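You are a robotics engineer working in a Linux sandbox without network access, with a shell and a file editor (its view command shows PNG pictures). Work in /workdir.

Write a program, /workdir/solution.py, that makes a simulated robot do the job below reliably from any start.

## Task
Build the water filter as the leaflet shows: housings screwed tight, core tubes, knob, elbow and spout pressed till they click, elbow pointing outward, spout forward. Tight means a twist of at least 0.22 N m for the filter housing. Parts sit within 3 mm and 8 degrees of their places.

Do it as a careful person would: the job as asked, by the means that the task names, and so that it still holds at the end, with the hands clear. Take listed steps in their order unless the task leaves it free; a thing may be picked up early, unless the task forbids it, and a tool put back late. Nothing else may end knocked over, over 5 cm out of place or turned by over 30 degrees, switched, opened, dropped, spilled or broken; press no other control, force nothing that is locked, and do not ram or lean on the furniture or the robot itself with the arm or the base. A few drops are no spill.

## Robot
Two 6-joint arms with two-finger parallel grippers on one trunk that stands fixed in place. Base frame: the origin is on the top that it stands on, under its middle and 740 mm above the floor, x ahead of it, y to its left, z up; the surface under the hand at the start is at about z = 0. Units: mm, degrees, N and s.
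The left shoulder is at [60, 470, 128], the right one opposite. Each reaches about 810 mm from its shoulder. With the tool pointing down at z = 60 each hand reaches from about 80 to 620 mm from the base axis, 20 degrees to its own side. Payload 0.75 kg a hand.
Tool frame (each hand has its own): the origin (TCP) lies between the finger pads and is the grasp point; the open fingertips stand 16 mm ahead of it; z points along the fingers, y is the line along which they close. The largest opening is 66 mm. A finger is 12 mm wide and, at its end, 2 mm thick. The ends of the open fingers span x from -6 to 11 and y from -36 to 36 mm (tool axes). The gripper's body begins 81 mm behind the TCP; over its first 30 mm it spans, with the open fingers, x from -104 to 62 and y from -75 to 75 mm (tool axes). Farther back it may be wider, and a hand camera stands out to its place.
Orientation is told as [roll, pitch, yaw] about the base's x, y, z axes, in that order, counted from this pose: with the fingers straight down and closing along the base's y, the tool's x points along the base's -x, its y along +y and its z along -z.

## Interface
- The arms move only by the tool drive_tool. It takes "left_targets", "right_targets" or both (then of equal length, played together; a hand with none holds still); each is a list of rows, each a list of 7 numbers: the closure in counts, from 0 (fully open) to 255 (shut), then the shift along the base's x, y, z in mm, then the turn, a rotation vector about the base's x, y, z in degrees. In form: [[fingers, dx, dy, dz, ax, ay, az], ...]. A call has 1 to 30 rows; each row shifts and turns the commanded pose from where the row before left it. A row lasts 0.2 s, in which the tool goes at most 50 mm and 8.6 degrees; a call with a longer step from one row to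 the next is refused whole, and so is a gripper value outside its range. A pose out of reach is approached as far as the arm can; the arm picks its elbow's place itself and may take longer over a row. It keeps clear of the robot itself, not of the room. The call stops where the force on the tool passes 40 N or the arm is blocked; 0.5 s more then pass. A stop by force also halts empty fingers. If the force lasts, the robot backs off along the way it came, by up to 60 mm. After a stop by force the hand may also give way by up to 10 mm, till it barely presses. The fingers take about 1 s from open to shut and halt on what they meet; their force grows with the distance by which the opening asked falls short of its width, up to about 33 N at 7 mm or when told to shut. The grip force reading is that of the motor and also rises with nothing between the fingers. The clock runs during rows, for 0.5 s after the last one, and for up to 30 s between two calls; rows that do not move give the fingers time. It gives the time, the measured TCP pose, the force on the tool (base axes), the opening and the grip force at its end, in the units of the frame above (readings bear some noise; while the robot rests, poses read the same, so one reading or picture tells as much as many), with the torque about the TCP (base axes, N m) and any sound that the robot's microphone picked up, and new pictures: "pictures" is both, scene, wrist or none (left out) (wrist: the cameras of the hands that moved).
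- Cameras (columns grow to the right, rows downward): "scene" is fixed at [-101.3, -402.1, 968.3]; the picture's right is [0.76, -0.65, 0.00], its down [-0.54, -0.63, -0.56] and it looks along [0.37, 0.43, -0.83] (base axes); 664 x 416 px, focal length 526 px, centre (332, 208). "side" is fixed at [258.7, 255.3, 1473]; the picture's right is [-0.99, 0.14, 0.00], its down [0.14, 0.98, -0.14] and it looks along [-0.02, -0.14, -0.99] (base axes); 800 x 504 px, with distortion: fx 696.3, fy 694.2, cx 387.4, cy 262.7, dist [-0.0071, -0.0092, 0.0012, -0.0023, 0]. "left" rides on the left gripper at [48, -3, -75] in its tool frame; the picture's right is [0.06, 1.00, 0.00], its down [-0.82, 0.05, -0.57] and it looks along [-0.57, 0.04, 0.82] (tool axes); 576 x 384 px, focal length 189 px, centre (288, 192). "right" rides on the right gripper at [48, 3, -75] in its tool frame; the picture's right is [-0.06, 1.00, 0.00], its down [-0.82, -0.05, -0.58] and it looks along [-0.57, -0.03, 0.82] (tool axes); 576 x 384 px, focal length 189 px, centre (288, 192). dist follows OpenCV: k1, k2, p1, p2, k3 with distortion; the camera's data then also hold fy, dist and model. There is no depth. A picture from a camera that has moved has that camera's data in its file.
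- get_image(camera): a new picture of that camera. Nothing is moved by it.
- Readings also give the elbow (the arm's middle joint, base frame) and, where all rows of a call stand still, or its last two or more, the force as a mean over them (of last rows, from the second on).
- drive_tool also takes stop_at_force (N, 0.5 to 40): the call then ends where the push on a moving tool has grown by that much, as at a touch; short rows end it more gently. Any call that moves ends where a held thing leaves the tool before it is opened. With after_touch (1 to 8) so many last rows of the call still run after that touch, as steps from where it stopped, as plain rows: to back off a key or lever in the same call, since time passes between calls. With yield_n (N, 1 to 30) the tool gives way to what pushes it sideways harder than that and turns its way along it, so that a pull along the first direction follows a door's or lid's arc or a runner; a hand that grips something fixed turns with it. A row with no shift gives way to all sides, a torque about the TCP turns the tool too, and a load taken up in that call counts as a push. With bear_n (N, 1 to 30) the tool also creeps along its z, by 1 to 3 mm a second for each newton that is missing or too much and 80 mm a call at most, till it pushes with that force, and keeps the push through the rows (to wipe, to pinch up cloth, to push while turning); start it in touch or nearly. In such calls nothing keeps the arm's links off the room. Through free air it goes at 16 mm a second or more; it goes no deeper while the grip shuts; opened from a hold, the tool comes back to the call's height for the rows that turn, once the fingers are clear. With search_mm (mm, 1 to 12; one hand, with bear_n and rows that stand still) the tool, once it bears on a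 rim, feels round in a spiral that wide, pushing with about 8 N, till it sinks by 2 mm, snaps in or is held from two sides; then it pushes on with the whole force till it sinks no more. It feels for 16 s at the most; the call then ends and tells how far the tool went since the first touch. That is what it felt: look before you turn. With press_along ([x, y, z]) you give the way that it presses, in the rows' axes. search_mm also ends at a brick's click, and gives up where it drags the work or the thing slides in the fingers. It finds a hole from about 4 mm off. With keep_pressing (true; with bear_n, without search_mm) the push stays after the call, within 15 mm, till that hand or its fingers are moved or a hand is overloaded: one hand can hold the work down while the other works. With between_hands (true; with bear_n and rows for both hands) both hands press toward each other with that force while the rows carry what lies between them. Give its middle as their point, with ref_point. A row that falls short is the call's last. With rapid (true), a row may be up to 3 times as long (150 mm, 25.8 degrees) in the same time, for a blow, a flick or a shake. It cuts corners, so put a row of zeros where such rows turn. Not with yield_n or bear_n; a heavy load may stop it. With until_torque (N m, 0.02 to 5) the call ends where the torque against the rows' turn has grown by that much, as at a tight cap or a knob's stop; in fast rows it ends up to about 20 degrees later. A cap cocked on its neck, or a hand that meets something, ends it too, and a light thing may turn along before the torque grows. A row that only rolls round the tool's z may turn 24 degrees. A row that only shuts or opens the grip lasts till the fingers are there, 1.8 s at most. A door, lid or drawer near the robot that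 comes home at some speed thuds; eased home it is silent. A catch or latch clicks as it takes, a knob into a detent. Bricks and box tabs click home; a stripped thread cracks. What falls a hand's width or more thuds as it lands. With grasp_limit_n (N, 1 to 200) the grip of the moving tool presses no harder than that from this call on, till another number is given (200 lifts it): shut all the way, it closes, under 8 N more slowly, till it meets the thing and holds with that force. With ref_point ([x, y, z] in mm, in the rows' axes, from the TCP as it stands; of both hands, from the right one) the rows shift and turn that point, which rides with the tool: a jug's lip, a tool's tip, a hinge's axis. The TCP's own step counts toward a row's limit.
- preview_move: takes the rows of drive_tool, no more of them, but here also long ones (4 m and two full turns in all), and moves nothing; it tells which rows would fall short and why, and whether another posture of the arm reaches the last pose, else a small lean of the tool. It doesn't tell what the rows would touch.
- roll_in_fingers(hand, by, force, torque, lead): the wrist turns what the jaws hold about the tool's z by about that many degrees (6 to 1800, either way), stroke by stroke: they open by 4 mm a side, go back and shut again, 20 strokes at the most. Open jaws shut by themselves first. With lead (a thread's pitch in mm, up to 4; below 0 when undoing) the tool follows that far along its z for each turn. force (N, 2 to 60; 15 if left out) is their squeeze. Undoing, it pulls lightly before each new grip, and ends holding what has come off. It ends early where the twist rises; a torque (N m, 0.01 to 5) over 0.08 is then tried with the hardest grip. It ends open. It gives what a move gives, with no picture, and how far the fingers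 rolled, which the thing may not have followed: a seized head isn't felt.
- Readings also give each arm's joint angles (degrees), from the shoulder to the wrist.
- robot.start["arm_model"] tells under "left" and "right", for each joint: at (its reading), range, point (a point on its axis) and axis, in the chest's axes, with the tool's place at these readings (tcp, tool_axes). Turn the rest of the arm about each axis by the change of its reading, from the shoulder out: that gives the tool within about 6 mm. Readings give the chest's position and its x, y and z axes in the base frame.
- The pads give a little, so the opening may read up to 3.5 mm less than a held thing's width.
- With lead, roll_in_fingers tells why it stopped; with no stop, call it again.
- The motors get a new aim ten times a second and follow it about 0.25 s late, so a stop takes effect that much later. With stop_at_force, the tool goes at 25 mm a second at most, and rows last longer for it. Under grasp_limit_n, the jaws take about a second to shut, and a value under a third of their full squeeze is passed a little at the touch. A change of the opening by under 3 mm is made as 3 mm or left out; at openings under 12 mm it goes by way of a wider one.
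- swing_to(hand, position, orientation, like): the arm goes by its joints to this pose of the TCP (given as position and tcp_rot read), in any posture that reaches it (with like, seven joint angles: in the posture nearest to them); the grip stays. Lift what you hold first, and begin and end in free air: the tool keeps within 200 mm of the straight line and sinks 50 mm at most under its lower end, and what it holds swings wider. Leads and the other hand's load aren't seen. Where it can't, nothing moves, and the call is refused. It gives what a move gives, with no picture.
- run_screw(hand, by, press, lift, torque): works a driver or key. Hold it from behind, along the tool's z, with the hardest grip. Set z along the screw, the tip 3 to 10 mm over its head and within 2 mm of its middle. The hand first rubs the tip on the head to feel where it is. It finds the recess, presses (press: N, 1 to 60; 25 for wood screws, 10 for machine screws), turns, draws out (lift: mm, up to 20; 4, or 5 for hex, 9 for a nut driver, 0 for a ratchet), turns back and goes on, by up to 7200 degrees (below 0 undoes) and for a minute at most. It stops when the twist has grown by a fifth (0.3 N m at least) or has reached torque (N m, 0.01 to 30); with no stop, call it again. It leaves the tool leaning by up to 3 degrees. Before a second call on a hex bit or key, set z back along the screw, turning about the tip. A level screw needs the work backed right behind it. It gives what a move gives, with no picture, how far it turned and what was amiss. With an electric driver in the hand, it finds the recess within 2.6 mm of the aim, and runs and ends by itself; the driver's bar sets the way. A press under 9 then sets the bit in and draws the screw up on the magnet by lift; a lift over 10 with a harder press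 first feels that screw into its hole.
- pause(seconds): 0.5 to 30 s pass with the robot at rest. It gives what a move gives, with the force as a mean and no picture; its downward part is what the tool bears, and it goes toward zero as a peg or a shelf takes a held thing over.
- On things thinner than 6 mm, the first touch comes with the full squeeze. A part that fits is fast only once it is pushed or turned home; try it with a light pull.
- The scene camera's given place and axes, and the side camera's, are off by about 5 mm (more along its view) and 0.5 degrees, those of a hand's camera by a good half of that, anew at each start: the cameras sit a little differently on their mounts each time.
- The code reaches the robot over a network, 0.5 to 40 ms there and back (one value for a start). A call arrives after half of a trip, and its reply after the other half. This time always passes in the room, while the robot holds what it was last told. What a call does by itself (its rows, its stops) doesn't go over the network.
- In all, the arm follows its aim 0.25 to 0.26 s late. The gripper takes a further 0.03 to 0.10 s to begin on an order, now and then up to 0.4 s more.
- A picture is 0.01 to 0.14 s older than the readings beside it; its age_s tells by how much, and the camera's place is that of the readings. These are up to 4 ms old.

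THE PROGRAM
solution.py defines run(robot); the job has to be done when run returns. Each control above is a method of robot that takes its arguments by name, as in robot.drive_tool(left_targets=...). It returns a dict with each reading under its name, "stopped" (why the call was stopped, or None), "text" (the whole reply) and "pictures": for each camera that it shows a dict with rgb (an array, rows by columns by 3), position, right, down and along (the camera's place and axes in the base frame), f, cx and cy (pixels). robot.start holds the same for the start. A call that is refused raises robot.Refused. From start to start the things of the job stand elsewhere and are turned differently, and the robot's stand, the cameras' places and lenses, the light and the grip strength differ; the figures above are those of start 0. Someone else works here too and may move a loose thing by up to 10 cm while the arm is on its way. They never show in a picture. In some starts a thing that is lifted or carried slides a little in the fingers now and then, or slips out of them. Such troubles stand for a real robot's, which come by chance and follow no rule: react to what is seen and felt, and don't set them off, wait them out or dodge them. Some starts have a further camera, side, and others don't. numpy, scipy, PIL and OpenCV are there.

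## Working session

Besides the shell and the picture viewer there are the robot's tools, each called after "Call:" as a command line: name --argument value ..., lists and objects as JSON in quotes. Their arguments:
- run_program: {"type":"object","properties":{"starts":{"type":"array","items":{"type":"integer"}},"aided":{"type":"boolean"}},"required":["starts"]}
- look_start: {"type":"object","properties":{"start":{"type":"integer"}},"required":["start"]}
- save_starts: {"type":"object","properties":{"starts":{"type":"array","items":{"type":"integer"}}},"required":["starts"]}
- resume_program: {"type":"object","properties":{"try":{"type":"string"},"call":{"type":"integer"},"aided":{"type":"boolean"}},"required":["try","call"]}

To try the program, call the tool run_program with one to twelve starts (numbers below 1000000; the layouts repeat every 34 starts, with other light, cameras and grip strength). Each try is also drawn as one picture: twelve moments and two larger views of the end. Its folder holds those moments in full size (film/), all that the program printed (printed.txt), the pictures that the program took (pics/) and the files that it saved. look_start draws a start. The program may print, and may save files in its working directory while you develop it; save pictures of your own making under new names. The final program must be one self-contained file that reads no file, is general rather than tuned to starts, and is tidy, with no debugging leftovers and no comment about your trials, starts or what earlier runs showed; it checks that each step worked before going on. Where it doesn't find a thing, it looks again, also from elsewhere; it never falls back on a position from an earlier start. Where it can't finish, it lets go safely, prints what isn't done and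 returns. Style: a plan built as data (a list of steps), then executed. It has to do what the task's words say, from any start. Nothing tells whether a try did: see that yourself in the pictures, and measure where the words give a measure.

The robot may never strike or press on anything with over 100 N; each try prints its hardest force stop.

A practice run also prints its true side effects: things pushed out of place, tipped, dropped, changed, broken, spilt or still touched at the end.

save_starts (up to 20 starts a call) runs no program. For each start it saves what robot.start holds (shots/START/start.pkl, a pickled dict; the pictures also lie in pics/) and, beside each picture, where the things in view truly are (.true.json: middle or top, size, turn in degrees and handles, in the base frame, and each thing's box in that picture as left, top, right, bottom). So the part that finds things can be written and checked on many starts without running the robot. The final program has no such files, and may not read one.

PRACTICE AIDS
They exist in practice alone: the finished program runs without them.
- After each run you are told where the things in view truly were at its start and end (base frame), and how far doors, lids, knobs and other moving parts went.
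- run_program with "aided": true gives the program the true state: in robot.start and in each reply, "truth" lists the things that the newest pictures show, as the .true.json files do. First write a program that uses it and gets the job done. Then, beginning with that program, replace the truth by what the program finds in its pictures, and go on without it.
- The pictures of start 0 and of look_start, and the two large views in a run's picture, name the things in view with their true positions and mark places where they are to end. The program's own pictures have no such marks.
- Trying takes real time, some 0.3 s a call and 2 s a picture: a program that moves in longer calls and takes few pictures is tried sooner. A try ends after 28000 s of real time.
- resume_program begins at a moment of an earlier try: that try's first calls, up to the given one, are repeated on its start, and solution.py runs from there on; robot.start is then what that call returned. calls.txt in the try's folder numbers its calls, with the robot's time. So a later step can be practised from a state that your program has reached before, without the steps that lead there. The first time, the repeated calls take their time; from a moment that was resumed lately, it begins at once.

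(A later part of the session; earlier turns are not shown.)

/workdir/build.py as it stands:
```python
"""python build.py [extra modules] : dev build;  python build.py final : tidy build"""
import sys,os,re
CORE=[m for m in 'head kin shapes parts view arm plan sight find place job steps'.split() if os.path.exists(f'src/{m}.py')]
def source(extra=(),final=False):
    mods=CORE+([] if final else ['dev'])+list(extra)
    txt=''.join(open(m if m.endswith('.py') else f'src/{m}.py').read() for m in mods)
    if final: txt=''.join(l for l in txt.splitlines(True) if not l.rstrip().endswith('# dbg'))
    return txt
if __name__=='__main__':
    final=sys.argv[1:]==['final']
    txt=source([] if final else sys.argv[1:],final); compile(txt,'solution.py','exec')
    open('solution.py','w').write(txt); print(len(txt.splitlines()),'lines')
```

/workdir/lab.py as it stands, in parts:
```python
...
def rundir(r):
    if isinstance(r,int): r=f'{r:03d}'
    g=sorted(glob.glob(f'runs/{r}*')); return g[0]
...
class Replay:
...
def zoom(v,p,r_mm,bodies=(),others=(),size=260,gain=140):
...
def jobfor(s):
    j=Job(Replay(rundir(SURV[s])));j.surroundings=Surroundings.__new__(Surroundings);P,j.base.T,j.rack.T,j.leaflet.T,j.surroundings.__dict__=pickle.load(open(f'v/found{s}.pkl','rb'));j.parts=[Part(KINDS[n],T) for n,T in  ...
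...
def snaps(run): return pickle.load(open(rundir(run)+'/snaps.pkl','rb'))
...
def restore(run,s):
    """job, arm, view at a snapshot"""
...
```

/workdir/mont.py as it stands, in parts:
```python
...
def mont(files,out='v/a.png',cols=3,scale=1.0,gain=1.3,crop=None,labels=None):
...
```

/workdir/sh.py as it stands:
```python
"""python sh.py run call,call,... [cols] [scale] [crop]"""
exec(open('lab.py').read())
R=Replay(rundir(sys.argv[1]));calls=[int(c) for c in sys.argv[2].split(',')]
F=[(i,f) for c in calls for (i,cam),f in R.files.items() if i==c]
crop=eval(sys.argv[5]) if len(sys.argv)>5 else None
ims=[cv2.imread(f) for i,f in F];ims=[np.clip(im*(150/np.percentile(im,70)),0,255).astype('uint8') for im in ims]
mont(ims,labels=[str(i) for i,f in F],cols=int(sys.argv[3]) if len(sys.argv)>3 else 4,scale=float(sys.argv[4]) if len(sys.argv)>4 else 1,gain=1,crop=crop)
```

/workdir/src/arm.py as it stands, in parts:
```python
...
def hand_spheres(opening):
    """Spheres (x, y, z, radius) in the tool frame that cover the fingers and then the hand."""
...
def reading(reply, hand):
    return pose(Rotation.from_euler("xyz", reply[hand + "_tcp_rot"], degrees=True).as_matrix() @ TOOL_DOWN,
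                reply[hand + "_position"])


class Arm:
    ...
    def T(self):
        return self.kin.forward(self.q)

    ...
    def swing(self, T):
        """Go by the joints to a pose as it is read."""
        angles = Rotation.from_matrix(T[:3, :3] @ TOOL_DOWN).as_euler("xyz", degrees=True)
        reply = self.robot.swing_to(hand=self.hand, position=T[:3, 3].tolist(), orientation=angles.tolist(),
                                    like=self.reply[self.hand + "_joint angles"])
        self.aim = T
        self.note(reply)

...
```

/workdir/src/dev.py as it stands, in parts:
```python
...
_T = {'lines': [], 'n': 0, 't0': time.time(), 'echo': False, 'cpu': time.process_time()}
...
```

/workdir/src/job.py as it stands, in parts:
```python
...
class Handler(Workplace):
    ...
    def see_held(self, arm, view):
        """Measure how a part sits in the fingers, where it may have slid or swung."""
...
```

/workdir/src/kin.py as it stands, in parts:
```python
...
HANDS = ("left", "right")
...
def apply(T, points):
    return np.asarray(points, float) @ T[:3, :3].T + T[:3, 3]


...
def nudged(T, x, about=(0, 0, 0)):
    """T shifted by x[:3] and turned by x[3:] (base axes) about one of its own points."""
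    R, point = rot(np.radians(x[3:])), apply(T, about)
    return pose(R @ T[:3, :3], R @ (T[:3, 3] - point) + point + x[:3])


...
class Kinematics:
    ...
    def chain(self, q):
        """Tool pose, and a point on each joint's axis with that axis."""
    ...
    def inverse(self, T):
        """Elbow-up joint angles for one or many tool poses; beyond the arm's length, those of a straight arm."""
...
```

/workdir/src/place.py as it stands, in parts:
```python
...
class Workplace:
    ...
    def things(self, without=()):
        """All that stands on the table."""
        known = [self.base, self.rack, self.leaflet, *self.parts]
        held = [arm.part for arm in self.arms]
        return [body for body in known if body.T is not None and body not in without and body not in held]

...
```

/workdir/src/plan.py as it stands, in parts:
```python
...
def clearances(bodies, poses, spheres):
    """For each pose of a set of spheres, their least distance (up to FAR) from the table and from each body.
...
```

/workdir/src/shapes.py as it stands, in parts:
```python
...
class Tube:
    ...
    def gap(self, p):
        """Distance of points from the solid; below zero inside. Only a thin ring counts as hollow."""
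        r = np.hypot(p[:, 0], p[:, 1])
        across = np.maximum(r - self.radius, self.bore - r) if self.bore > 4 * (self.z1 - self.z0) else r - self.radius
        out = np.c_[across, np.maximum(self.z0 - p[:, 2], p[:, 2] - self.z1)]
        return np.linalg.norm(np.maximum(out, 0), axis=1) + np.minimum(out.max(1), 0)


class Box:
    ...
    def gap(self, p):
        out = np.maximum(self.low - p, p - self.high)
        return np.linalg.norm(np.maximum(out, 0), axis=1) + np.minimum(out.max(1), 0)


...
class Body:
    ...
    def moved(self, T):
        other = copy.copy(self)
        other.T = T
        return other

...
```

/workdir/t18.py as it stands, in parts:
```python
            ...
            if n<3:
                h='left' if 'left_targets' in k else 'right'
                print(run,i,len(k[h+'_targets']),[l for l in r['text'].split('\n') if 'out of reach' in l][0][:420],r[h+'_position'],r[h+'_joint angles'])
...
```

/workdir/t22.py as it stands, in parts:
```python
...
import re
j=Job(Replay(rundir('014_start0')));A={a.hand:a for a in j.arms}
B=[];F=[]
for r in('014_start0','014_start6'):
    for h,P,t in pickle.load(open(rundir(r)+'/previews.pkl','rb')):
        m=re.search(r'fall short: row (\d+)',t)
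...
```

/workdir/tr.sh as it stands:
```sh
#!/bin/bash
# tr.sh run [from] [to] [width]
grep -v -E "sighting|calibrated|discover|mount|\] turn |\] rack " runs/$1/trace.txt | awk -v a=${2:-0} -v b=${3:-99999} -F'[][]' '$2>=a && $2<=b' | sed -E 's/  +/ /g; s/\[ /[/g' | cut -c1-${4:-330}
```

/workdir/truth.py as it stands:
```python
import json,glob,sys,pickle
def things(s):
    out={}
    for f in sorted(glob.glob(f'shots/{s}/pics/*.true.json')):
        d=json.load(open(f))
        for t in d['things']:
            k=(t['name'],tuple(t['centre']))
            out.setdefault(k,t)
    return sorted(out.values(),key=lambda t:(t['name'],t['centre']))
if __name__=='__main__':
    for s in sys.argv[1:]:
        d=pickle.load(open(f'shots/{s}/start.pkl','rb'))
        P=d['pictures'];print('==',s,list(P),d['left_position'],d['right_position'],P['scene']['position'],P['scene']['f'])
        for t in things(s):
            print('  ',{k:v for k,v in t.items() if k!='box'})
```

```bash
cd /workdir && for s in 0 6 10 13 30 9; do echo == $s; grep -E "choose .* housing|held housing|stood|enter housing|confirm housing" runs/015_start$s/trace.txt | sed -E 's/  +/ /g; s/\[ /[/g; s/ housing//; s/ \[[0-9. ]*\]$//' | cut -c1-125 | grep -v confirm | head -22; done
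```

```text
== 0
[296] choose sediment right 7.69 72 45 0 [324.55 -279.99 29.05]
[301] held 55.00 0.39 [-0.73 -0.02 0.58 -0.04 0.52 0.07] 0.30 [2.73 0.33 -2.8 0.29 -2.73 -0.14]
[308] choose sediment right 8.22 92 -60 12 [536.91 -218.25 27.35]
[313] held 54.80 0.57 [-0.28 -0.12 0. 0.18 -0.19 0.48] 0.57 [-0.28 -0.11 0. 0.43 -0.2 0.37]
[319] held 54.80 0.53 [-0.05 0.02 -0.04 0.08 0.06 0.21] 0.52 [-0.15 -0.02 1.81 0.27 0.76 0.23]
[337] enter [-0.32 1.16 42.85 0.53 -1.1 0.12]
[404] choose carbon right 9.67 92 45 0 [248.09 -358.11 28.34]
[408] held 54.40 0.59 [0.78 2.12 0.36 0.33 -0.28 -0.52] 0.57 [4.29 0.41 -4.98 0.76 -0.85 -0.39]
[409] held 54.40 0.61 [0.13 0.2 0.13 0.08 -0.07 -0.12] 0.61 [0.14 0.2 0.02 0.15 -0.22 -0.07]
[412] stood [-0.26 1.51 1.57 0.14 -0.03 0.01]
[415] choose carbon left 0.65 110 20 17 [450.13 45.21 0. ] None
[423] held 55.20 0.39 [-0.05 0.64 -1.31 0.06 0.08 -0.03] 0.40 [0.41 0.41 -3.32 -0.1 -0.36 0.02]
[428] held 55.20 0.43 [-0.49 0.48 1.14 0.49 0.1 -0.27] 0.44 [-0.65 0.61 1.41 0.69 0.19 -0.13]
[438] enter [0.4 -1.86 41.13 -0.15 -0.02 -0.35]
[509] choose mineral right 9.91 72 -90 12 [72.27 -93.54 29.64] [-0.03 -1. -0.01 136.61 134.56 29.64]
[513] held 54.20 0.39 [0.03 -0.08 0.27 -0. 0.03 -0.15] 0.42 [0.25 -0.81 -2.15 -0. -0.41 -0.11]
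[514] held 54.20 0.46 [0.03 0.26 0.03 -0. -0.03 -0.03] 0.45 [0.04 0.16 -0.05 -0. -0.02 -0.02]
[517] stood [-0.14 -0.07 1.15 0.33 0.24 0.18]
[520] choose mineral right 7.96 72 -60 12 [130.52 134.33 29.64] [0. 0. 1. 285. -240. 0.]
[525] held 54.20 0.36 [0.1 -0.69 -0.06 0.16 0.23 0.43] 0.32 [0.89 -0.67 2.47 -0.19 -3.16 -0.18]
[527] held 54.20 0.42 [0.24 0.21 -1.21 -0.22 -0.49 -0.59] 0.49 [0.68 0.05 2.15 -0.37 -1.46 -0.33]
[532] stood [0.65 -0.58 0.1 -0.02 -0.16 0.38]
== 6
[251] choose sediment right 7.48 92 -60 12 [393.08 -353.86 30. ] [0. 0. 1. 195. -345. 0.]
[256] held 55.20 0.36 [0.05 0.58 0.14 0.15 -0.15 0.41] 0.38 [-0.17 -0.35 7.3 -0.17 -3.66 -0.16]
[257] held 55.20 0.40 [0.88 -0.25 0.42 -0.15 -0.35 -0.42] 0.45 [-1.74 -0.68 6.2 -0.33 -2.58 -0.31]
[260] stood
[263] choose sediment right 0.00 110 0 12 [193.1 -348.32 0. ] None
[268] held 55.20 0.39 [-0.23 -0.04 0.35 -0.21 0.12 0. ] 0.37 [-0.52 0.08 -6.47 -0.03 -13.02 -0. ]
[269] held 55.20 0.39 [0.22 0.27 -0.88 0.05 -0.52 0. ] 0.40 [0.08 0.26 -0.56 -0.41 -1.23 -0. ]
[280] enter [-0.11 0.3 41.96 -0.34 -0.09 -0.03]
[385] choose carbon right 7.54 72 -60 12 [232.98 -235.19 28.77] [0. 0. 1. 240. -285. 0.]
[390] held 54.60 0.38 [-0.32 0.34 -0.39 0.39 0.02 1.07] 0.29 [-5.41 -0.44 3. 0.44 0.23 0.39]
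[391] held 54.60 0.38 [-0.56 -0.39 -0.14 0.1 0.23 0.27] 0.40 [0.18 -0.4 2.49 0.5 -1.67 0.46]
[395] stood [0.68 -0.25 0.8 0.31 -0.08 0.73]
[398] choose carbon right 0.00 110 0 13 [236.8 -287.65 0. ] None
[402] held 54.70 0.42 [0.1 0.18 -0.19 0.02 0.33 0. ] 0.47 [-2.25 0.15 4.89 -0.03 -8.88 -0. ]
[403] held 54.70 0.45 [0.1 -0. -0.39 0.2 0.1 -0. ] 0.45 [-0.42 -0.03 0.76 -0.87 -1.66 0.01]
[423] enter [0.11 1.24 43.37 0.97 -0.68 -0.24]
[427] held 54.20 0.49 [-0.61 -0.03 3.02 0. -0.49 -0. ] 0.43 [-1.7 -0.27 5.47 -0.09 -3.83 0. ]
[444] enter [0.59 2. 42.1 0.88 -0.5 -0.18]
[536] choose mineral right 12.94 52 60 0 [437.82 -267.17 29.87] [0. 0. 1. 450. -255. 0.]
[539] choose mineral right 8.04 72 45 0 [336.65 -272.47 28.77] [0. 0. 1. 360. -315. 0.]
[545] held 54.60 0.31 [0.14 0.93 0.77 -0.04 -0.16 0.07] 0.25 [2.93 -0.1 9.37 0.15 0.93 -0.07]
[546] held 54.60 0.32 [0.19 0.19 0.34 0.07 0.41 -0.1 ] 0.40 [1.98 -0.52 10.34 -0.4 -3.98 0.19]
== 10
[371] choose sediment right 8.21 92 -60 12 [163.12 -154.99 29.59] [0. 0. 1. 135. -60. 0.]
[376] held 54.70 0.54 [-0.31 -0.03 -0.1 0.06 0.07 0.17] 0.54 [-0.3 -0.03 -0.1 0.14 0.06 0.12]
[377] held 54.50 0.43 [-2.4 -0.08 1.96 -0.08 -0.6 -0.21] 0.45 [-2.58 -0.22 2.23 -0.27 -0.65 -0.23]
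[381] stood [-1.49 0.39 -1.13 -0.2 0.05 0.02]
[384] choose sediment left 0.02 110 0 7 [130.42 -58.15 0. ] None
[391] held 54.50 0.38 [-0.42 -0.07 0.35 -0.1 0.19 0. ] 0.46 [-1.53 0.06 -2.29 0.1 -13.26 0. ]
[392] held 54.50 0.37 [0.3 -0.52 -1.48 0.14 -0.1 -0. ] 0.38 [-1.87 0.12 2.11 -0.01 -11.4 0. ]
[398] enter [-0.48 -1.36 40.97 -0.23 0.27 -0.48]
[479] choose carbon right 10.36 92 90 0 [471.84 -219.57 27.89] [0.9 0.44 -0. 156.59 -206.4 27.89]
[483] held 53.80 0.47 [-0.42 -1.34 0.23 -0. 0.42 -0.18] 0.48 [-0.67 -0.07 2.11 0.01 -3.93 -0.05]
[484] held 53.80 0.34 [-1.63 -0.19 -0.49 0. 0.71 -0.17] 0.44 [-7.68 0.17 1.65 -0.02 2.68 -0.39]
[490] stood [-0.97 1.46 -2.84 0.65 -0.28 -0.19]
[493] choose carbon right 7.29 92 45 0 [153.77 -209.16 27.89]
[497] held 54.20 0.46 [0.61 -1.64 0.13 -0.23 0.6 0.37] 0.54 [-5.49 -0.03 8.66 0.05 1.54 -0.02]
[498] held 54.20 SLID 0.36 [-1.85 -0.46 1.14 -0.03 -0.74 0.05] 0.47 [0.34 -0.44 0.69 -0.04 -5.42 0.02]
[502] stood [0.08 1.12 2.04 0.72 -0.29 0.15]
[505] choose carbon left 0.00 110 0 17 [402.83 123.94 0. ] None
[510] held 55.20 0.45 [0.27 -0.13 -0.51 -0.05 0.24 -0. ] 0.40 [-0.83 -0.06 -2.41 -0.03 -12.66 -0. ]
[511] held 55.20 0.36 [-0.18 -0.21 0.81 0.12 0.11 -0. ] 0.41 [-1.53 0.24 0.08 0.02 -12.36 0. ]
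[528] enter [-0.06 -0.83 41.41 -0.08 -0.14 -0.03]
== 13
[276] choose sediment right 1.46 110 20 3 [389.54 -223.04 1.5 ] None
[281] held 54.70 0.33 [1.64 1.5 -1.56 0.69 -1.13 -0.38] 0.36 [5.24 0.49 -4.19 0.23 -3.29 -0.04]
[290] choose sediment right 1.81 110 30 2 [390.05 -216.99 -0.72] None
[294] held 54.70 0.36 [-1.69 -1.16 -0.6 -0.37 0.58 0.34] 0.35 [-5.22 -0.19 1.88 -0.14 2.53 0.04]
[295] held 54.70 0.42 [0.04 -0.01 1.21 -0. 0.56 -0. ] 0.51 [-1.46 0.62 3.58 -0.29 -0.52 0.09]
[309] enter [0.35 1.67 41.15 1.32 0.41 -0.3 ]
[385] choose carbon right 11.06 72 -60 12 [306.32 -317.82 29.64] [0. 0. 1. 225. -315. 0.]
[387] choose carbon right 15.36 32 60 0 [451.75 -257.81 28.94] [0. 0. 1. 390. -270. 0.]
[392] held 55.10 0.34 [0.1 0.05 -1.1 0.18 0.02 -0.48] 0.39 [0.08 -0.12 -1.43 0.11 -0.32 -0.1 ]
[393] held 55.10 SLID 0.28 [-0.29 0.22 -0.52 -0.02 0.64 0.05] 0.42 [-0.19 0.89 -4.28 -0.51 -1.37 0.43]
[396] stood [-1.02 2.19 3.49 -0.23 0.02 0.47]
[399] choose carbon right 0.16 110 10 7 [386.98 -272.84 0. ] None
[403] held 54.70 0.39 [0.28 0.44 -0.3 -0.08 0.03 0.02] 0.41 [-2.68 -0.17 1.43 -0.63 2.53 0.06]
[404] held 54.70 0.39 [0.47 -0.86 -0.55 -0.14 0.62 0.04] 0.39 [0.48 -0.88 -0.61 -0.17 0.65 0.02]
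[422] enter [1.29 1.77 44.19 0.08 -0.28 -0.65]
[426] held 54.40 0.35 [0.73 0.21 0.35 -0.21 -0.5 0.06] 0.33 [0.73 0.11 0.36 -0.33 -0.55 0.03]
[442] enter [0.33 0.32 46.76 -0.31 0.1 -0.57]
[446] held 54.40 0.38 [-0.67 -0.01 3.47 -0.52 1.42 0.14] 0.34 [-0.21 0.15 1.95 0.08 4.5 -0.01]
[462] enter [-0.88 0.21 42.56 -0.18 -0.3 0.12]
[543] choose mineral right 16.68 72 -75 12 [299.26 -317.22 29.64] None
[548] held 54.70 0.42 [-0.01 -0.68 0.54 0.04 -0.76 0.24] 0.40 [-1.92 0.3 -4.79 0.54 3.93 0.84]
[549] held 54.70 0.43 [-0.08 -0.76 1.65 0.11 0.44 0.63] 0.51 [-0.02 0.08 4.46 0.24 1.18 0.43]
== 30
[376] choose sediment right 0.00 110 0 2 [364.74 -307.94 0.55] None
[383] held 54.50 0.43 [0.57 -0.11 -0.41 -0.13 0.25 -0. ] 0.26 [-1.49 -0.06 3.28 0.11 -8.24 -0. ]
[384] held 54.50 0.44 [-0.03 -0.07 -0.37 0.21 0.09 0. ] 0.39 [-1.66 -0.04 3.22 -0.2 -5.84 0. ]
[396] enter [-0.54 0.16 42.13 -0.04 -0.16 0.01]
[478] choose carbon right 8.19 72 -60 12 [548. -267.63 29.27] [0. 0. 1. 390. -270. 0.]
[486] choose carbon right 9.30 72 -60 12 [330.08 -160.12 28.98] [0. 0. 1. 225. -225. 0.]
[493] held 54.10 0.43 [-0.18 0.17 0.34 -0.01 -0.17 -0.04] 0.37 [-0.05 0.17 2.22 0.04 -1.69 0.03]
[494] held 54.10 0.40 [0.06 -0.65 -0.14 -0.08 -0.05 -0.21] 0.40 [0.17 0.34 0.85 0.45 -0.83 0.41]
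[498] stood [0.22 -0.2 0.46 -0.06 0.18 0.03]
[501] choose carbon right 0.66 110 20 15 [221. -225.36 0. ] None
[502] choose carbon right 0.66 110 20 15 [227.47 -220.1 0. ] None
[507] held 54.30 0.40 [0.72 0.35 -0.84 0.12 -0.51 -0.07] 0.36 [4.06 -0.32 -2.02 -0.06 -5.58 0.01]
[508] held 54.30 0.37 [0.57 -1.53 -1.15 -0.07 0.08 0.04] 0.31 [-6.32 0.16 3.36 0.11 4.81 -0.02]
[518] enter [0.07 1.37 40.79 0.45 -0.01 -0.48]
== 9
[248] choose sediment right 8.81 72 -60 12 [274.68 -242.15 28.47]
[254] held 54.60 0.47 [-2.52 0.02 1.22 0.17 -0.72 0.46] 0.45 [-1.65 -0.03 0.74 0.4 -0.79 0.36]
[256] held 54.60 0.46 [0.48 0.25 -0.84 0.1 0.17 0.28] 0.44 [0.49 0.25 -0.88 0.25 0.17 0.23]
[262] stood [1.56 0.97 0.02 1.25 0.26 -0.76]
[265] choose sediment left 0.00 110 0 14 [391.49 137.3 0. ] None
[270] held 54.80 0.47 [0.34 -0.05 -0.07 0. 0.36 0. ] 0.44 [-1.72 0.23 4.21 0.07 -9.68 -0. ]
[271] held 54.80 0.43 [-0.12 -0.08 0.05 -0.23 0.09 0. ] 0.41 [-0.31 -0.12 0.44 0.02 -0.6 -0. ]
[288] enter [-1.2 -1.34 41.73 -0.15 0.52 -0.08]
[372] choose carbon right 10.30 72 90 0 [395.8 -254.53 27.77] [0.68 0.73 0. 229.26 -283.48 27.77]
[376] held 54.60 0.34 [-0.65 0.18 -1.32 0.01 1.73 0.69] 0.39 [-7.85 0.11 4.73 0.03 -2.64 -0.4 ]
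[377] held 54.60 0.42 [-0.09 -0.12 -0.32 -0. 0.76 0.04] 0.44 [-1.32 0.03 0.16 -0.01 1.37 -0.11]
[381] stood [0.6 1.17 1.81 0.37 -0.06 -0.28]
[384] choose carbon right 7.30 92 45 0 [231.41 -280.76 27.77]
[388] held 55.00 0.61 [-0.14 -2.08 0.02 -0.4 -0.15 0.63] 0.40 [3.38 0.01 -7.09 -0.38 -2.92 0.19]
[389] held 55.00 0.60 [0.47 -0.23 0.14 -0.09 0.1 0.14] 0.60 [0.42 -0.23 0.25 -0.14 0.24 0.07]
[394] stood [0.78 1.62 1.43 0.15 0.14 -0.43]
[397] choose carbon left 0.01 110 0 16 [391.18 145.5 0. ] None
[399] choose carbon left 0.01 110 0 16 [390.03 136.05 0. ] None
[406] held 55.00 0.42 [-0.36 -0.14 0.1 -0.16 0.17 -0. ] 0.45 [-1.79 0.12 2.04 -0.16 -9.1 0. ]
[410] held 55.00 0.42 [0.08 -0.28 -1.6 -0.07 -0.47 -0. ] 0.40 [0.25 -0.39 -2.11 -0.19 -0.53 -0. ]
[422] enter [-0.39 0.71 42.14 -0.04 -0.23 0.11]
[497] choose mineral right 17.97 32 -90 12 [162.24 -302.74 28.01] [-0.31 -0.95 -0. 393.32 -153.3 28.01]
```

```bash
cd /workdir && cat > t28.py <<'E'
"""t28.py run/call ... : held zoom before / after see_held"""
exec(open('lab.py').read())
ims=[];lab=[]
for a in sys.argv[1:]:
    run,c=a.split('/');
    for s in snaps(run):
        if s['n']==int(c) and s['tag']=='held':
            j,arm,v=restore(run,s);p=arm.part;j.see_held(arm,v);b=p.moved(arm.T@arm.carried)
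            ims+=[zoom(v,apply(b.T,(0,0,p.centre[2]*1.3)),p.reach*1.0,[b],j.things(),size=360)];lab+=[a[4:]+' '+_T['lines'][-1].split()[4]];break
mont(ims,labels=lab,cols=4,scale=1,gain=1)
E
python t28.py 015_start6/{257,269,403,427} 015_start13/{295,404,446,549} 015_start10/{498,511} 015_start0/{319,409}
```

```text
(no output)
```

View /workdir/v/a.png

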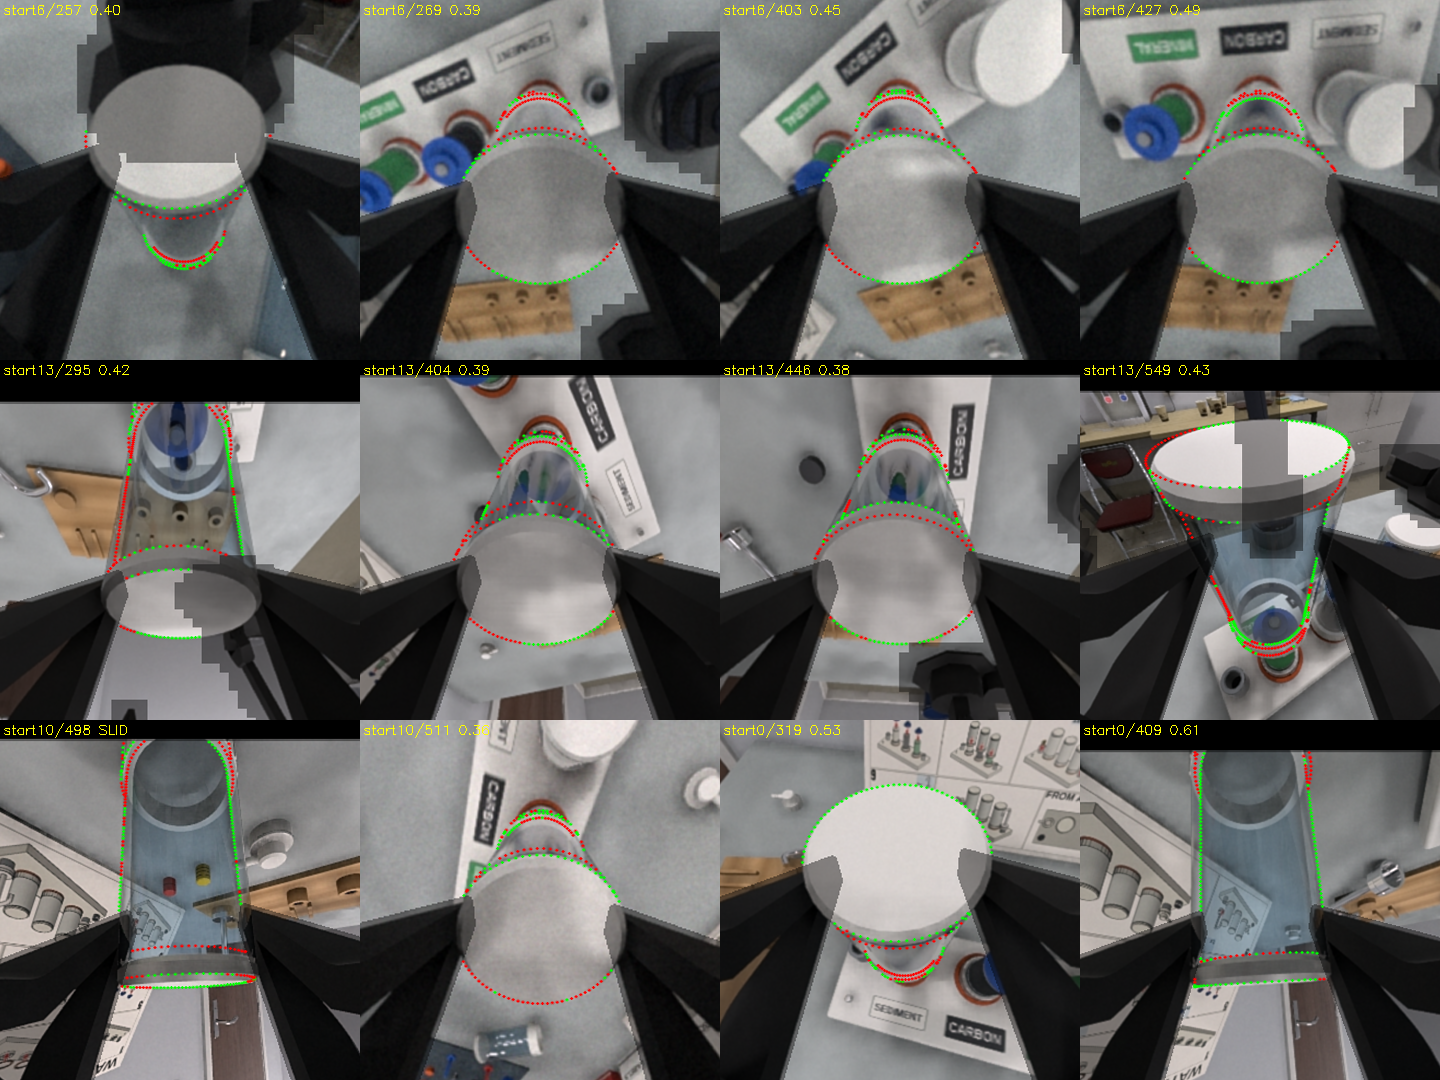

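```bash
cd /workdir && cat > t26.py <<'E'
exec(open('lab.py').read())
import re
j=jobfor(9);B=[];OKs=[];mast=j.fixtures[0]
def gaps(arm,T):
    q=arm.kin.inverse(T);_,P,_=arm.kin.chain(q)
    fore=P[2]+np.linspace(0,1,12)[:,None]*(P[3]-P[2])
    return round(clearances([mast],T[None],hand_spheres(66))[0,1:].min(initial=25)),round(mast.gap(fore).min())
FAR=60
for r in ('014_start0','014_start6'):
    for hand,poses,text in pickle.load(open(rundir(r)+'/previews.pkl','rb')):
        arm=j.arms[HANDS.index(hand)];sh=arm.kin.shoulder
        m=re.search(r'row (\d+): ([^;]*); short by ([\d.]+)',text)
        near=np.linalg.norm(poses[-1][:2,3]-sh[:2])<260
        if near: continue
        if m:
            k=int(m.group(1))-1
            B.append((*gaps(arm,poses[k]),float(m.group(3)),k))
        else: OKs.append(gaps(arm,poses[-1]))
print(sorted(B));print(sorted(OKs)[:50]);print(sorted(o[1] for o in OKs)[:20])
for run,c,h in (('015_start0',315,1),('015_start0',424,0),('015_start9',407,0)):
    R=Replay(rundir(run));n,k,r,t=R.L[c];h=0 if 'left_targets' in k else 1
    print(gaps(j.arms[h],reading(r,HANDS[h])),r[HANDS[h]+'_position'],r[HANDS[h]+'_joint angles'],[l for l in r['text'].split('\n') if 'reach' in l])
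E
python t26.py
```

```text
[(25, 39, 4.0, 17)]
[(-14, 47), (-14, 82), (-12, 90), (-11, 43), (-11, 68), (-11, 106), (-10, 82), (-8, 60), (-6, 91), (-6, 95), (-5, 37), (-5, 116), (-5, 149), (-4, 120), (-3, 130), (-2, 43), (-2, 87), (-2, 111), (-1, 69), (-1, 75), (-1, 121), (2, 47), (2, 108), (3, 135), (4, 56), (4, 130), (5, 77), (5, 127), (6, 129), (6, 141), (6, 154), (7, 103), (7, 129), (8, 100), (9, 100), (10, 120), (10, 146), (11, 70), (11, 91), (11, 96), (11, 116), (11, 139), (11, 140), (13, 89), (14, 83), (14, 123), (14, 128), (14, 132), (14, 141), (15, 98)]
[37, 43, 43, 47, 47, 56, 60, 62, 68, 68, 69, 70, 75, 77, 82, 82, 83, 87, 88, 89]
(25, 41) [169.4, 54.6, 139.4] [95.1, 53.8, 0.0, 38.2, -54.9, 107.6, -76.1] ["right hand out of reach, approached as far as the arm can: row 9 (row 9: the arm would meet the robot's body; short by 8.0 mm and 0.0 degrees)"]
(25, 375) [439.4, 48.3, 273.1] [49.0, 40.2, 0.0, 21.3, -2.9, 99.7, 3.8] ['left hand out of reach, approached as far as the arm can: row 6 (row 6: joint 3 at its end (1 is at the shoulder); short by 10.0 mm and 0.0 degrees)']
(25, 341) [304.3, 72.9, 296.3] [58.1, 36.6, 0.0, 20.7, 0.8, 126.4, 9.7] ['left hand out of reach, approached as far as the arm can: row 10 (row 10: joint 5 at its end (1 is at the shoulder); short by 10.0 mm and 0.0 degrees)']
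```

```bash
cd /workdir && python - <<'E'
exec(open('lab.py').read())
j=jobfor(9);print(j.arms[0].kin.limits.T,j.arms[0].kin.crank,j.arms[0].kin.upper,j.arms[0].kin.fore,j.arms[0].kin.hand)
for run,c in (('015_start0',424),('015_start9',407)):
    R=Replay(rundir(run));n,k,r,t=R.L[c];a=j.arms[0]
    T=reading(R.L[c-1][2],'left');print(R.L[c-1][2]['left_joint angles'],a.kin.inverse(T))
    for row in k['left_targets'][:14]:
        T=nudged(T,np.array(row[1:]));print(np.round(row[1:]),T[:3,3].round(),a.kin.inverse(T).round(1))
    print([l for l in r['text'].split('\n') if 'reach' in l], len(k['left_targets']))
E
./tr.sh 015_start0 421 428 200
```

```text
[[-175. -104.    2. -175. -105. -175.]
 [ 175.   70.  178.  175.  126.  175.]] 11.228431904915983 305.88847640929527 300.00596660733265 199.80850832734825
[48.7, 34.3, 0.0, 56.5, -3.0, 69.0, 5.3] [-48.7   34.32  56.43   3.    69.02  -5.39]
[  1.  -2. -25.   3.   2.  -1.] [456.  33. 126.] [-48.8  37.8  54.4   3.1  70.7  -4.8]
[ 0.  0. 29.  0. -0.  0.] [456.  33. 155.] [-48.8  38.   48.5   3.1  76.5  -4.6]
[-2.  2. 29.  0. -0.  0.] [454.  36. 184.] [-48.8  38.1  42.8   3.1  82.1  -4.4]
[-4.  5. 28. -0.  0.  0.] [451.  40. 212.] [-48.8  38.1  37.3   3.1  87.6  -4.2]
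[-8.  5. 27. -0.  0. -0.] [443.  45. 239.] [-49.   37.9  32.3   3.   92.9  -4. ]
[-8.  9. 26. -0.  0.  0.] [435.  54. 265.] [-49.   37.2  28.    3.   97.7  -3.9]
[-4.  5. 18. -1. -1. -0.] [431.  59. 284.] [-49.   34.3  29.9   3.   96.9  -3.9]
[-27. -17.   1.  -0.   0.  -3.] [403.  42. 284.] [-52.2  31.9  34.2   2.7  94.8  -3.9]
[-29. -15.  -0.  -0.   0.  -3.] [375.  27. 284.] [-55.5  29.4  38.7   2.4  92.6  -3.9]
[-30. -12.  -1.  -0.   0.  -3.] [345.  15. 283.] [-58.7  26.8  43.3   2.1  90.4  -3.9]
[-30. -10.  -2.  -0.   0.  -3.] [315.   5. 281.] [-62.   24.2  48.    1.8  88.1  -3.9]
[  0.  -1. -14.   0.  -0.  -0.] [315.   4. 267.] [-62.   23.2  52.3   1.8  84.7  -4. ]
[ -0.   0. -15.   0.  -0.  -0.] [315.   5. 253.] [-62.   22.2  56.7   1.8  81.3  -4. ]
[0. 0. 0. 0. 0. 0.] [315.   5. 253.] [-62.   22.2  56.7   1.8  81.3  -4. ]
['left hand out of reach, approached as far as the arm can: row 6 (row 6: joint 3 at its end (1 is at the shoulder); short by 10.0 mm and 0.0 degrees)'] 14
[44.7, 24.6, 0.0, 70.1, 0.0, 89.2, -2.2] [-44.64  24.61  70.08  -0.05  89.22   2.16]
[  0.  -1. -16.   3.   3.  -0.] [391. 143. 136.] [-44.6  28.   68.   -0.1  91.7   2.2]
[ 3. -3. 29. -0. -0. -0.] [394. 139. 165.] [-44.6  28.8  61.1  -0.1  97.8   2.2]
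[ 1. -1. 29. -0. -0. -0.] [395. 138. 194.] [-44.6  29.5  54.3  -0.1 103.8   2.1]
[-1.  1. 28.  0.  0. -0.] [394. 140. 222.] [-44.6  30.3  47.5  -0.1 109.8   2.1]
[-5.  3. 27.  0. -0.  0.] [389. 143. 250.] [-44.8  31.   40.9  -0.1 115.7   1.8]
[-6.  6. 26. -0.  0. -0.] [383. 148. 276.] [-44.8  31.5  34.5  -0.3 121.5   1.8]
[-19. -23.   0.  -0.  -0.  -1.] [363. 126. 276.] [-48.3  32.4  33.   -0.7 121.9  -1.5]
[-21. -21.   0.  -0.  -0.  -1.] [342. 105. 276.] [-51.9  33.2  31.4  -1.  122.2  -4.7]
[-22. -20.   0.  -0.  -0.  -1.] [320.  85. 276.] [-55.5  34.   29.9  -1.4 122.4  -8. ]
[-24. -18.   0.  -0.  -0.  -1.] [296.  66. 276.] [-59.1  34.9  28.4  -1.8 122.7 -11.2]
[-25. -17.  -0.  -0.  -0.  -1.] [271.  49. 276.] [-62.6  35.6  27.   -2.2 122.9 -14.5]
[-3.  5. 14. -2. -1.  0.] [268.  55. 291.] [-62.6  33.1  28.5  -2.2 122.1 -14.4]
[  0.  -1. -13.  -0.   0.   0.] [268.  54. 278.] [-62.6  30.7  35.4  -2.1 117.6 -14.3]
[ -0.   1. -14.   0.   0.   0.] [268.  54. 264.] [-62.6  28.2  42.5  -2.  113.  -14.1]
['left hand out of reach, approached as far as the arm can: row 10 (row 10: joint 5 at its end (1 is at the shoulder); short by 10.0 mm and 0.0 degrees)'] 15
[421] settle 3 [2.43 -3.02 -1.16 -0.77 -0.26 0.66]
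[422] gripped 55.20 32.90 [2.2 -2.34 -1.83 -0.71 -0.05 0.62]
[423] held housing 55.20 0.39 [-0.05 0.64 -1.31 0.06 0.08 -0.03] 0.40 [0.41 0.41 -3.32 -0.1 -0.36 0.02]
[424] TROUBLE carbon housing a pose was out of reach
[427] resync left [2.04 -2.98 0.12] [0.07 -0.03 1.2 -0.25 -1.2 -1.2 ] [-0.14 -0.33 0.99 0.03 -1.2 -1.2 ]
[428] held housing 55.20 0.43 [-0.49 0.48 1.14 0.49 0.1 -0.27] 0.44 [-0.65 0.61 1.41 0.69 0.19 -0.13]
[428] base 159 172 [0.86 0.39 0.78 -0.09 -0.26 0.01]
```

```bash
cd /workdir && ./tr.sh 015_start2 72 78 200; ./tr.sh 015_start30 478 486 200; ./tr.sh 015_start2 536 560 200; python sh.py 015_start30 479,480,481,482,483,484,485 4 0.65
```

```text
[72] resync left [-0.2 -0. 0.51] [0.19 0.04 -0.29 0.03 0.12 -0.1 ] [0. -0.35 -0.13 0.05 0.36 -0.06]
[72] choose mineral seal ring left 3.56 3.70 0 6 [375.59 330.43 16.23] None
[73] confirm ring 0.58 [1.57 -0.59 -0.14 0.04 0.04 -0.01] [0.58 0.58]
[74] confirm ring 0.59 [-0.02 0.33 -0.37 0.04 0.05 -0.03] [0.59 0.59]
[74] settle 0 [-1.43 0.13 -0.3 -0.07 0.14 0.18]
[75] settle 1 [-1.04 0.03 -0.2 -0.16 0.04 -0.22]
[76] gripped 4.30 26.60 [-0.74 -0.08 -0.09 -0.16 -0.06 -0.22]
[77] held ring 4.30 0.44 [-0.09 0.15 0.44 0.62 -0.27 -0.37] 0.51 [-0.6 -0.36 2.12 1.57 -3.22 -0.49]
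[77] TROUBLE mineral seal ring the ring sits badly in the fingers
[478] STEP carbon housing
[478] choose carbon housing right 8.19 72 -60 12 [548. -267.63 29.27] [0. 0. 1. 390. -270. 0.]
[479] confirm housing 0.50 [0.5 0.36 -0.06 0. 0.03 -0.03] [0.5 0.5]
[480] confirm housing 0.59 [0.57 -0.37 -0.26 -0.01 -0.06 -0.09] [0.59 0.59]
[480] settle 0 [5.46 2.47 2.61 0.06 -1.75 -0.18]
[481] settle 1 [5.38 0.04 2.58 -0.25 -1.65 -1.19]
[482] settle 2 [5.43 -0.85 2.63 -0.42 -1.76 -1.58]
[483] settle 3 [5.14 -0.32 2.65 -0.23 -1.89 -2.08]
[483] TROUBLE carbon housing something keeps the fingers from the housing
[486] resync right [4.4 2.25 2.84] [0.21 0.85 0.92 -1.2 -1.2 1.2 ] [0.01 -0.23 0.91 -1.2 -1.2 1.2 ]
[486] choose carbon housing right 9.30 72 -60 12 [330.08 -160.12 28.98] [0. 0. 1. 225. -225. 0.]
[536] confirm housing 0.67 [-1.2 3.2 0.74 0.08 -0. -1.11] [0.67 0.66]
[537] confirm housing 0.61 [0.1 -0.22 0.5 0.01 -0. -0.16] [0.61 0.61]
[537] settle 0 [-0.84 -1.58 2.17 -0.48 0.58 -0.41]
[538] settle 1 [-1.33 -1.48 1.4 -0.7 0.43 -0.31]
[539] settle 2 [-4.45 -0.6 -1.22 -0.77 0.7 -0.05]
[540] settle 3 [-2.29 -0.46 -0.52 -0.42 0.24 0.11]
[541] gripped 54.40 26.50 [-1.76 -1.27 -1. -0.63 0.18 0.15]
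[542] held housing 54.40 0.40 [-0.95 -0.28 -0.03 -0.2 -0.42 -0.52] 0.40 [-0.96 -0.29 -0.02 -0.48 -0.44 -0.42]
[542] route -29.70 19
[543] TOLD stopped in row 6 (right hand): the held thing left the tool; the commanded pose is now the measured one
[543] TROUBLE mineral housing stopped in row 6 (right hand): the held thing left the tool; the commanded pose is now the measured one
[547] resync right [1.65 1.09 -29.29] [0.26 -0.24 -1.12 -1.18 1.2 1.08] [-0.35 -0.05 -1.2 -0.95 1.2 1.15]
[550] choose mineral housing right 7.46 72 -60 12 [429.37 128.39 29.49] [0. 0. 1. 150. -240. 0.]
[552] confirm housing 0.51 [1.83 1.16 -0.19 0.31 -0.03 0.79] [0.51 0.44]
[553] confirm housing 0.46 [0.11 -0.26 0.16 0.36 -0.04 -0.74] [0.46 0.46]
[553] settle 0 [-0.94 -1.45 -5.35 -0.18 0.42 -0.54]
[554] settle 1 [0.67 0.75 1.16 0.18 -0.25 0.09]
[555] gripped 54.10 26.90 [0.29 0.83 2.15 0.07 -0.23 0.27]
[556] held housing 54.10 0.44 [-0.35 -0.06 0.71 -0.15 -0.2 -0.4 ] 0.44 [-0.12 -0.19 2.99 -0.34 -2.16 -0.32]
[556] route -29.70 18
[557] TOLD stopped in row 12 (right hand): the force on the tool passed its limit at 40 N (the readings are from after the stop); the commanded pose is now the measured one
[557] TROUBLE mineral housing stopped in row 12 (right hand): the force on the tool passed its limit at 40 N (the readings are from after the stop); the commanded pose is now the measured one
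[560] resync right [-0.39 -0.9 -3.82] [0.11 0.01 -0.06 -0.1 0.04 -0.12] [-0.44 0.02 -0.67 0.15 0.14 0.27]
```

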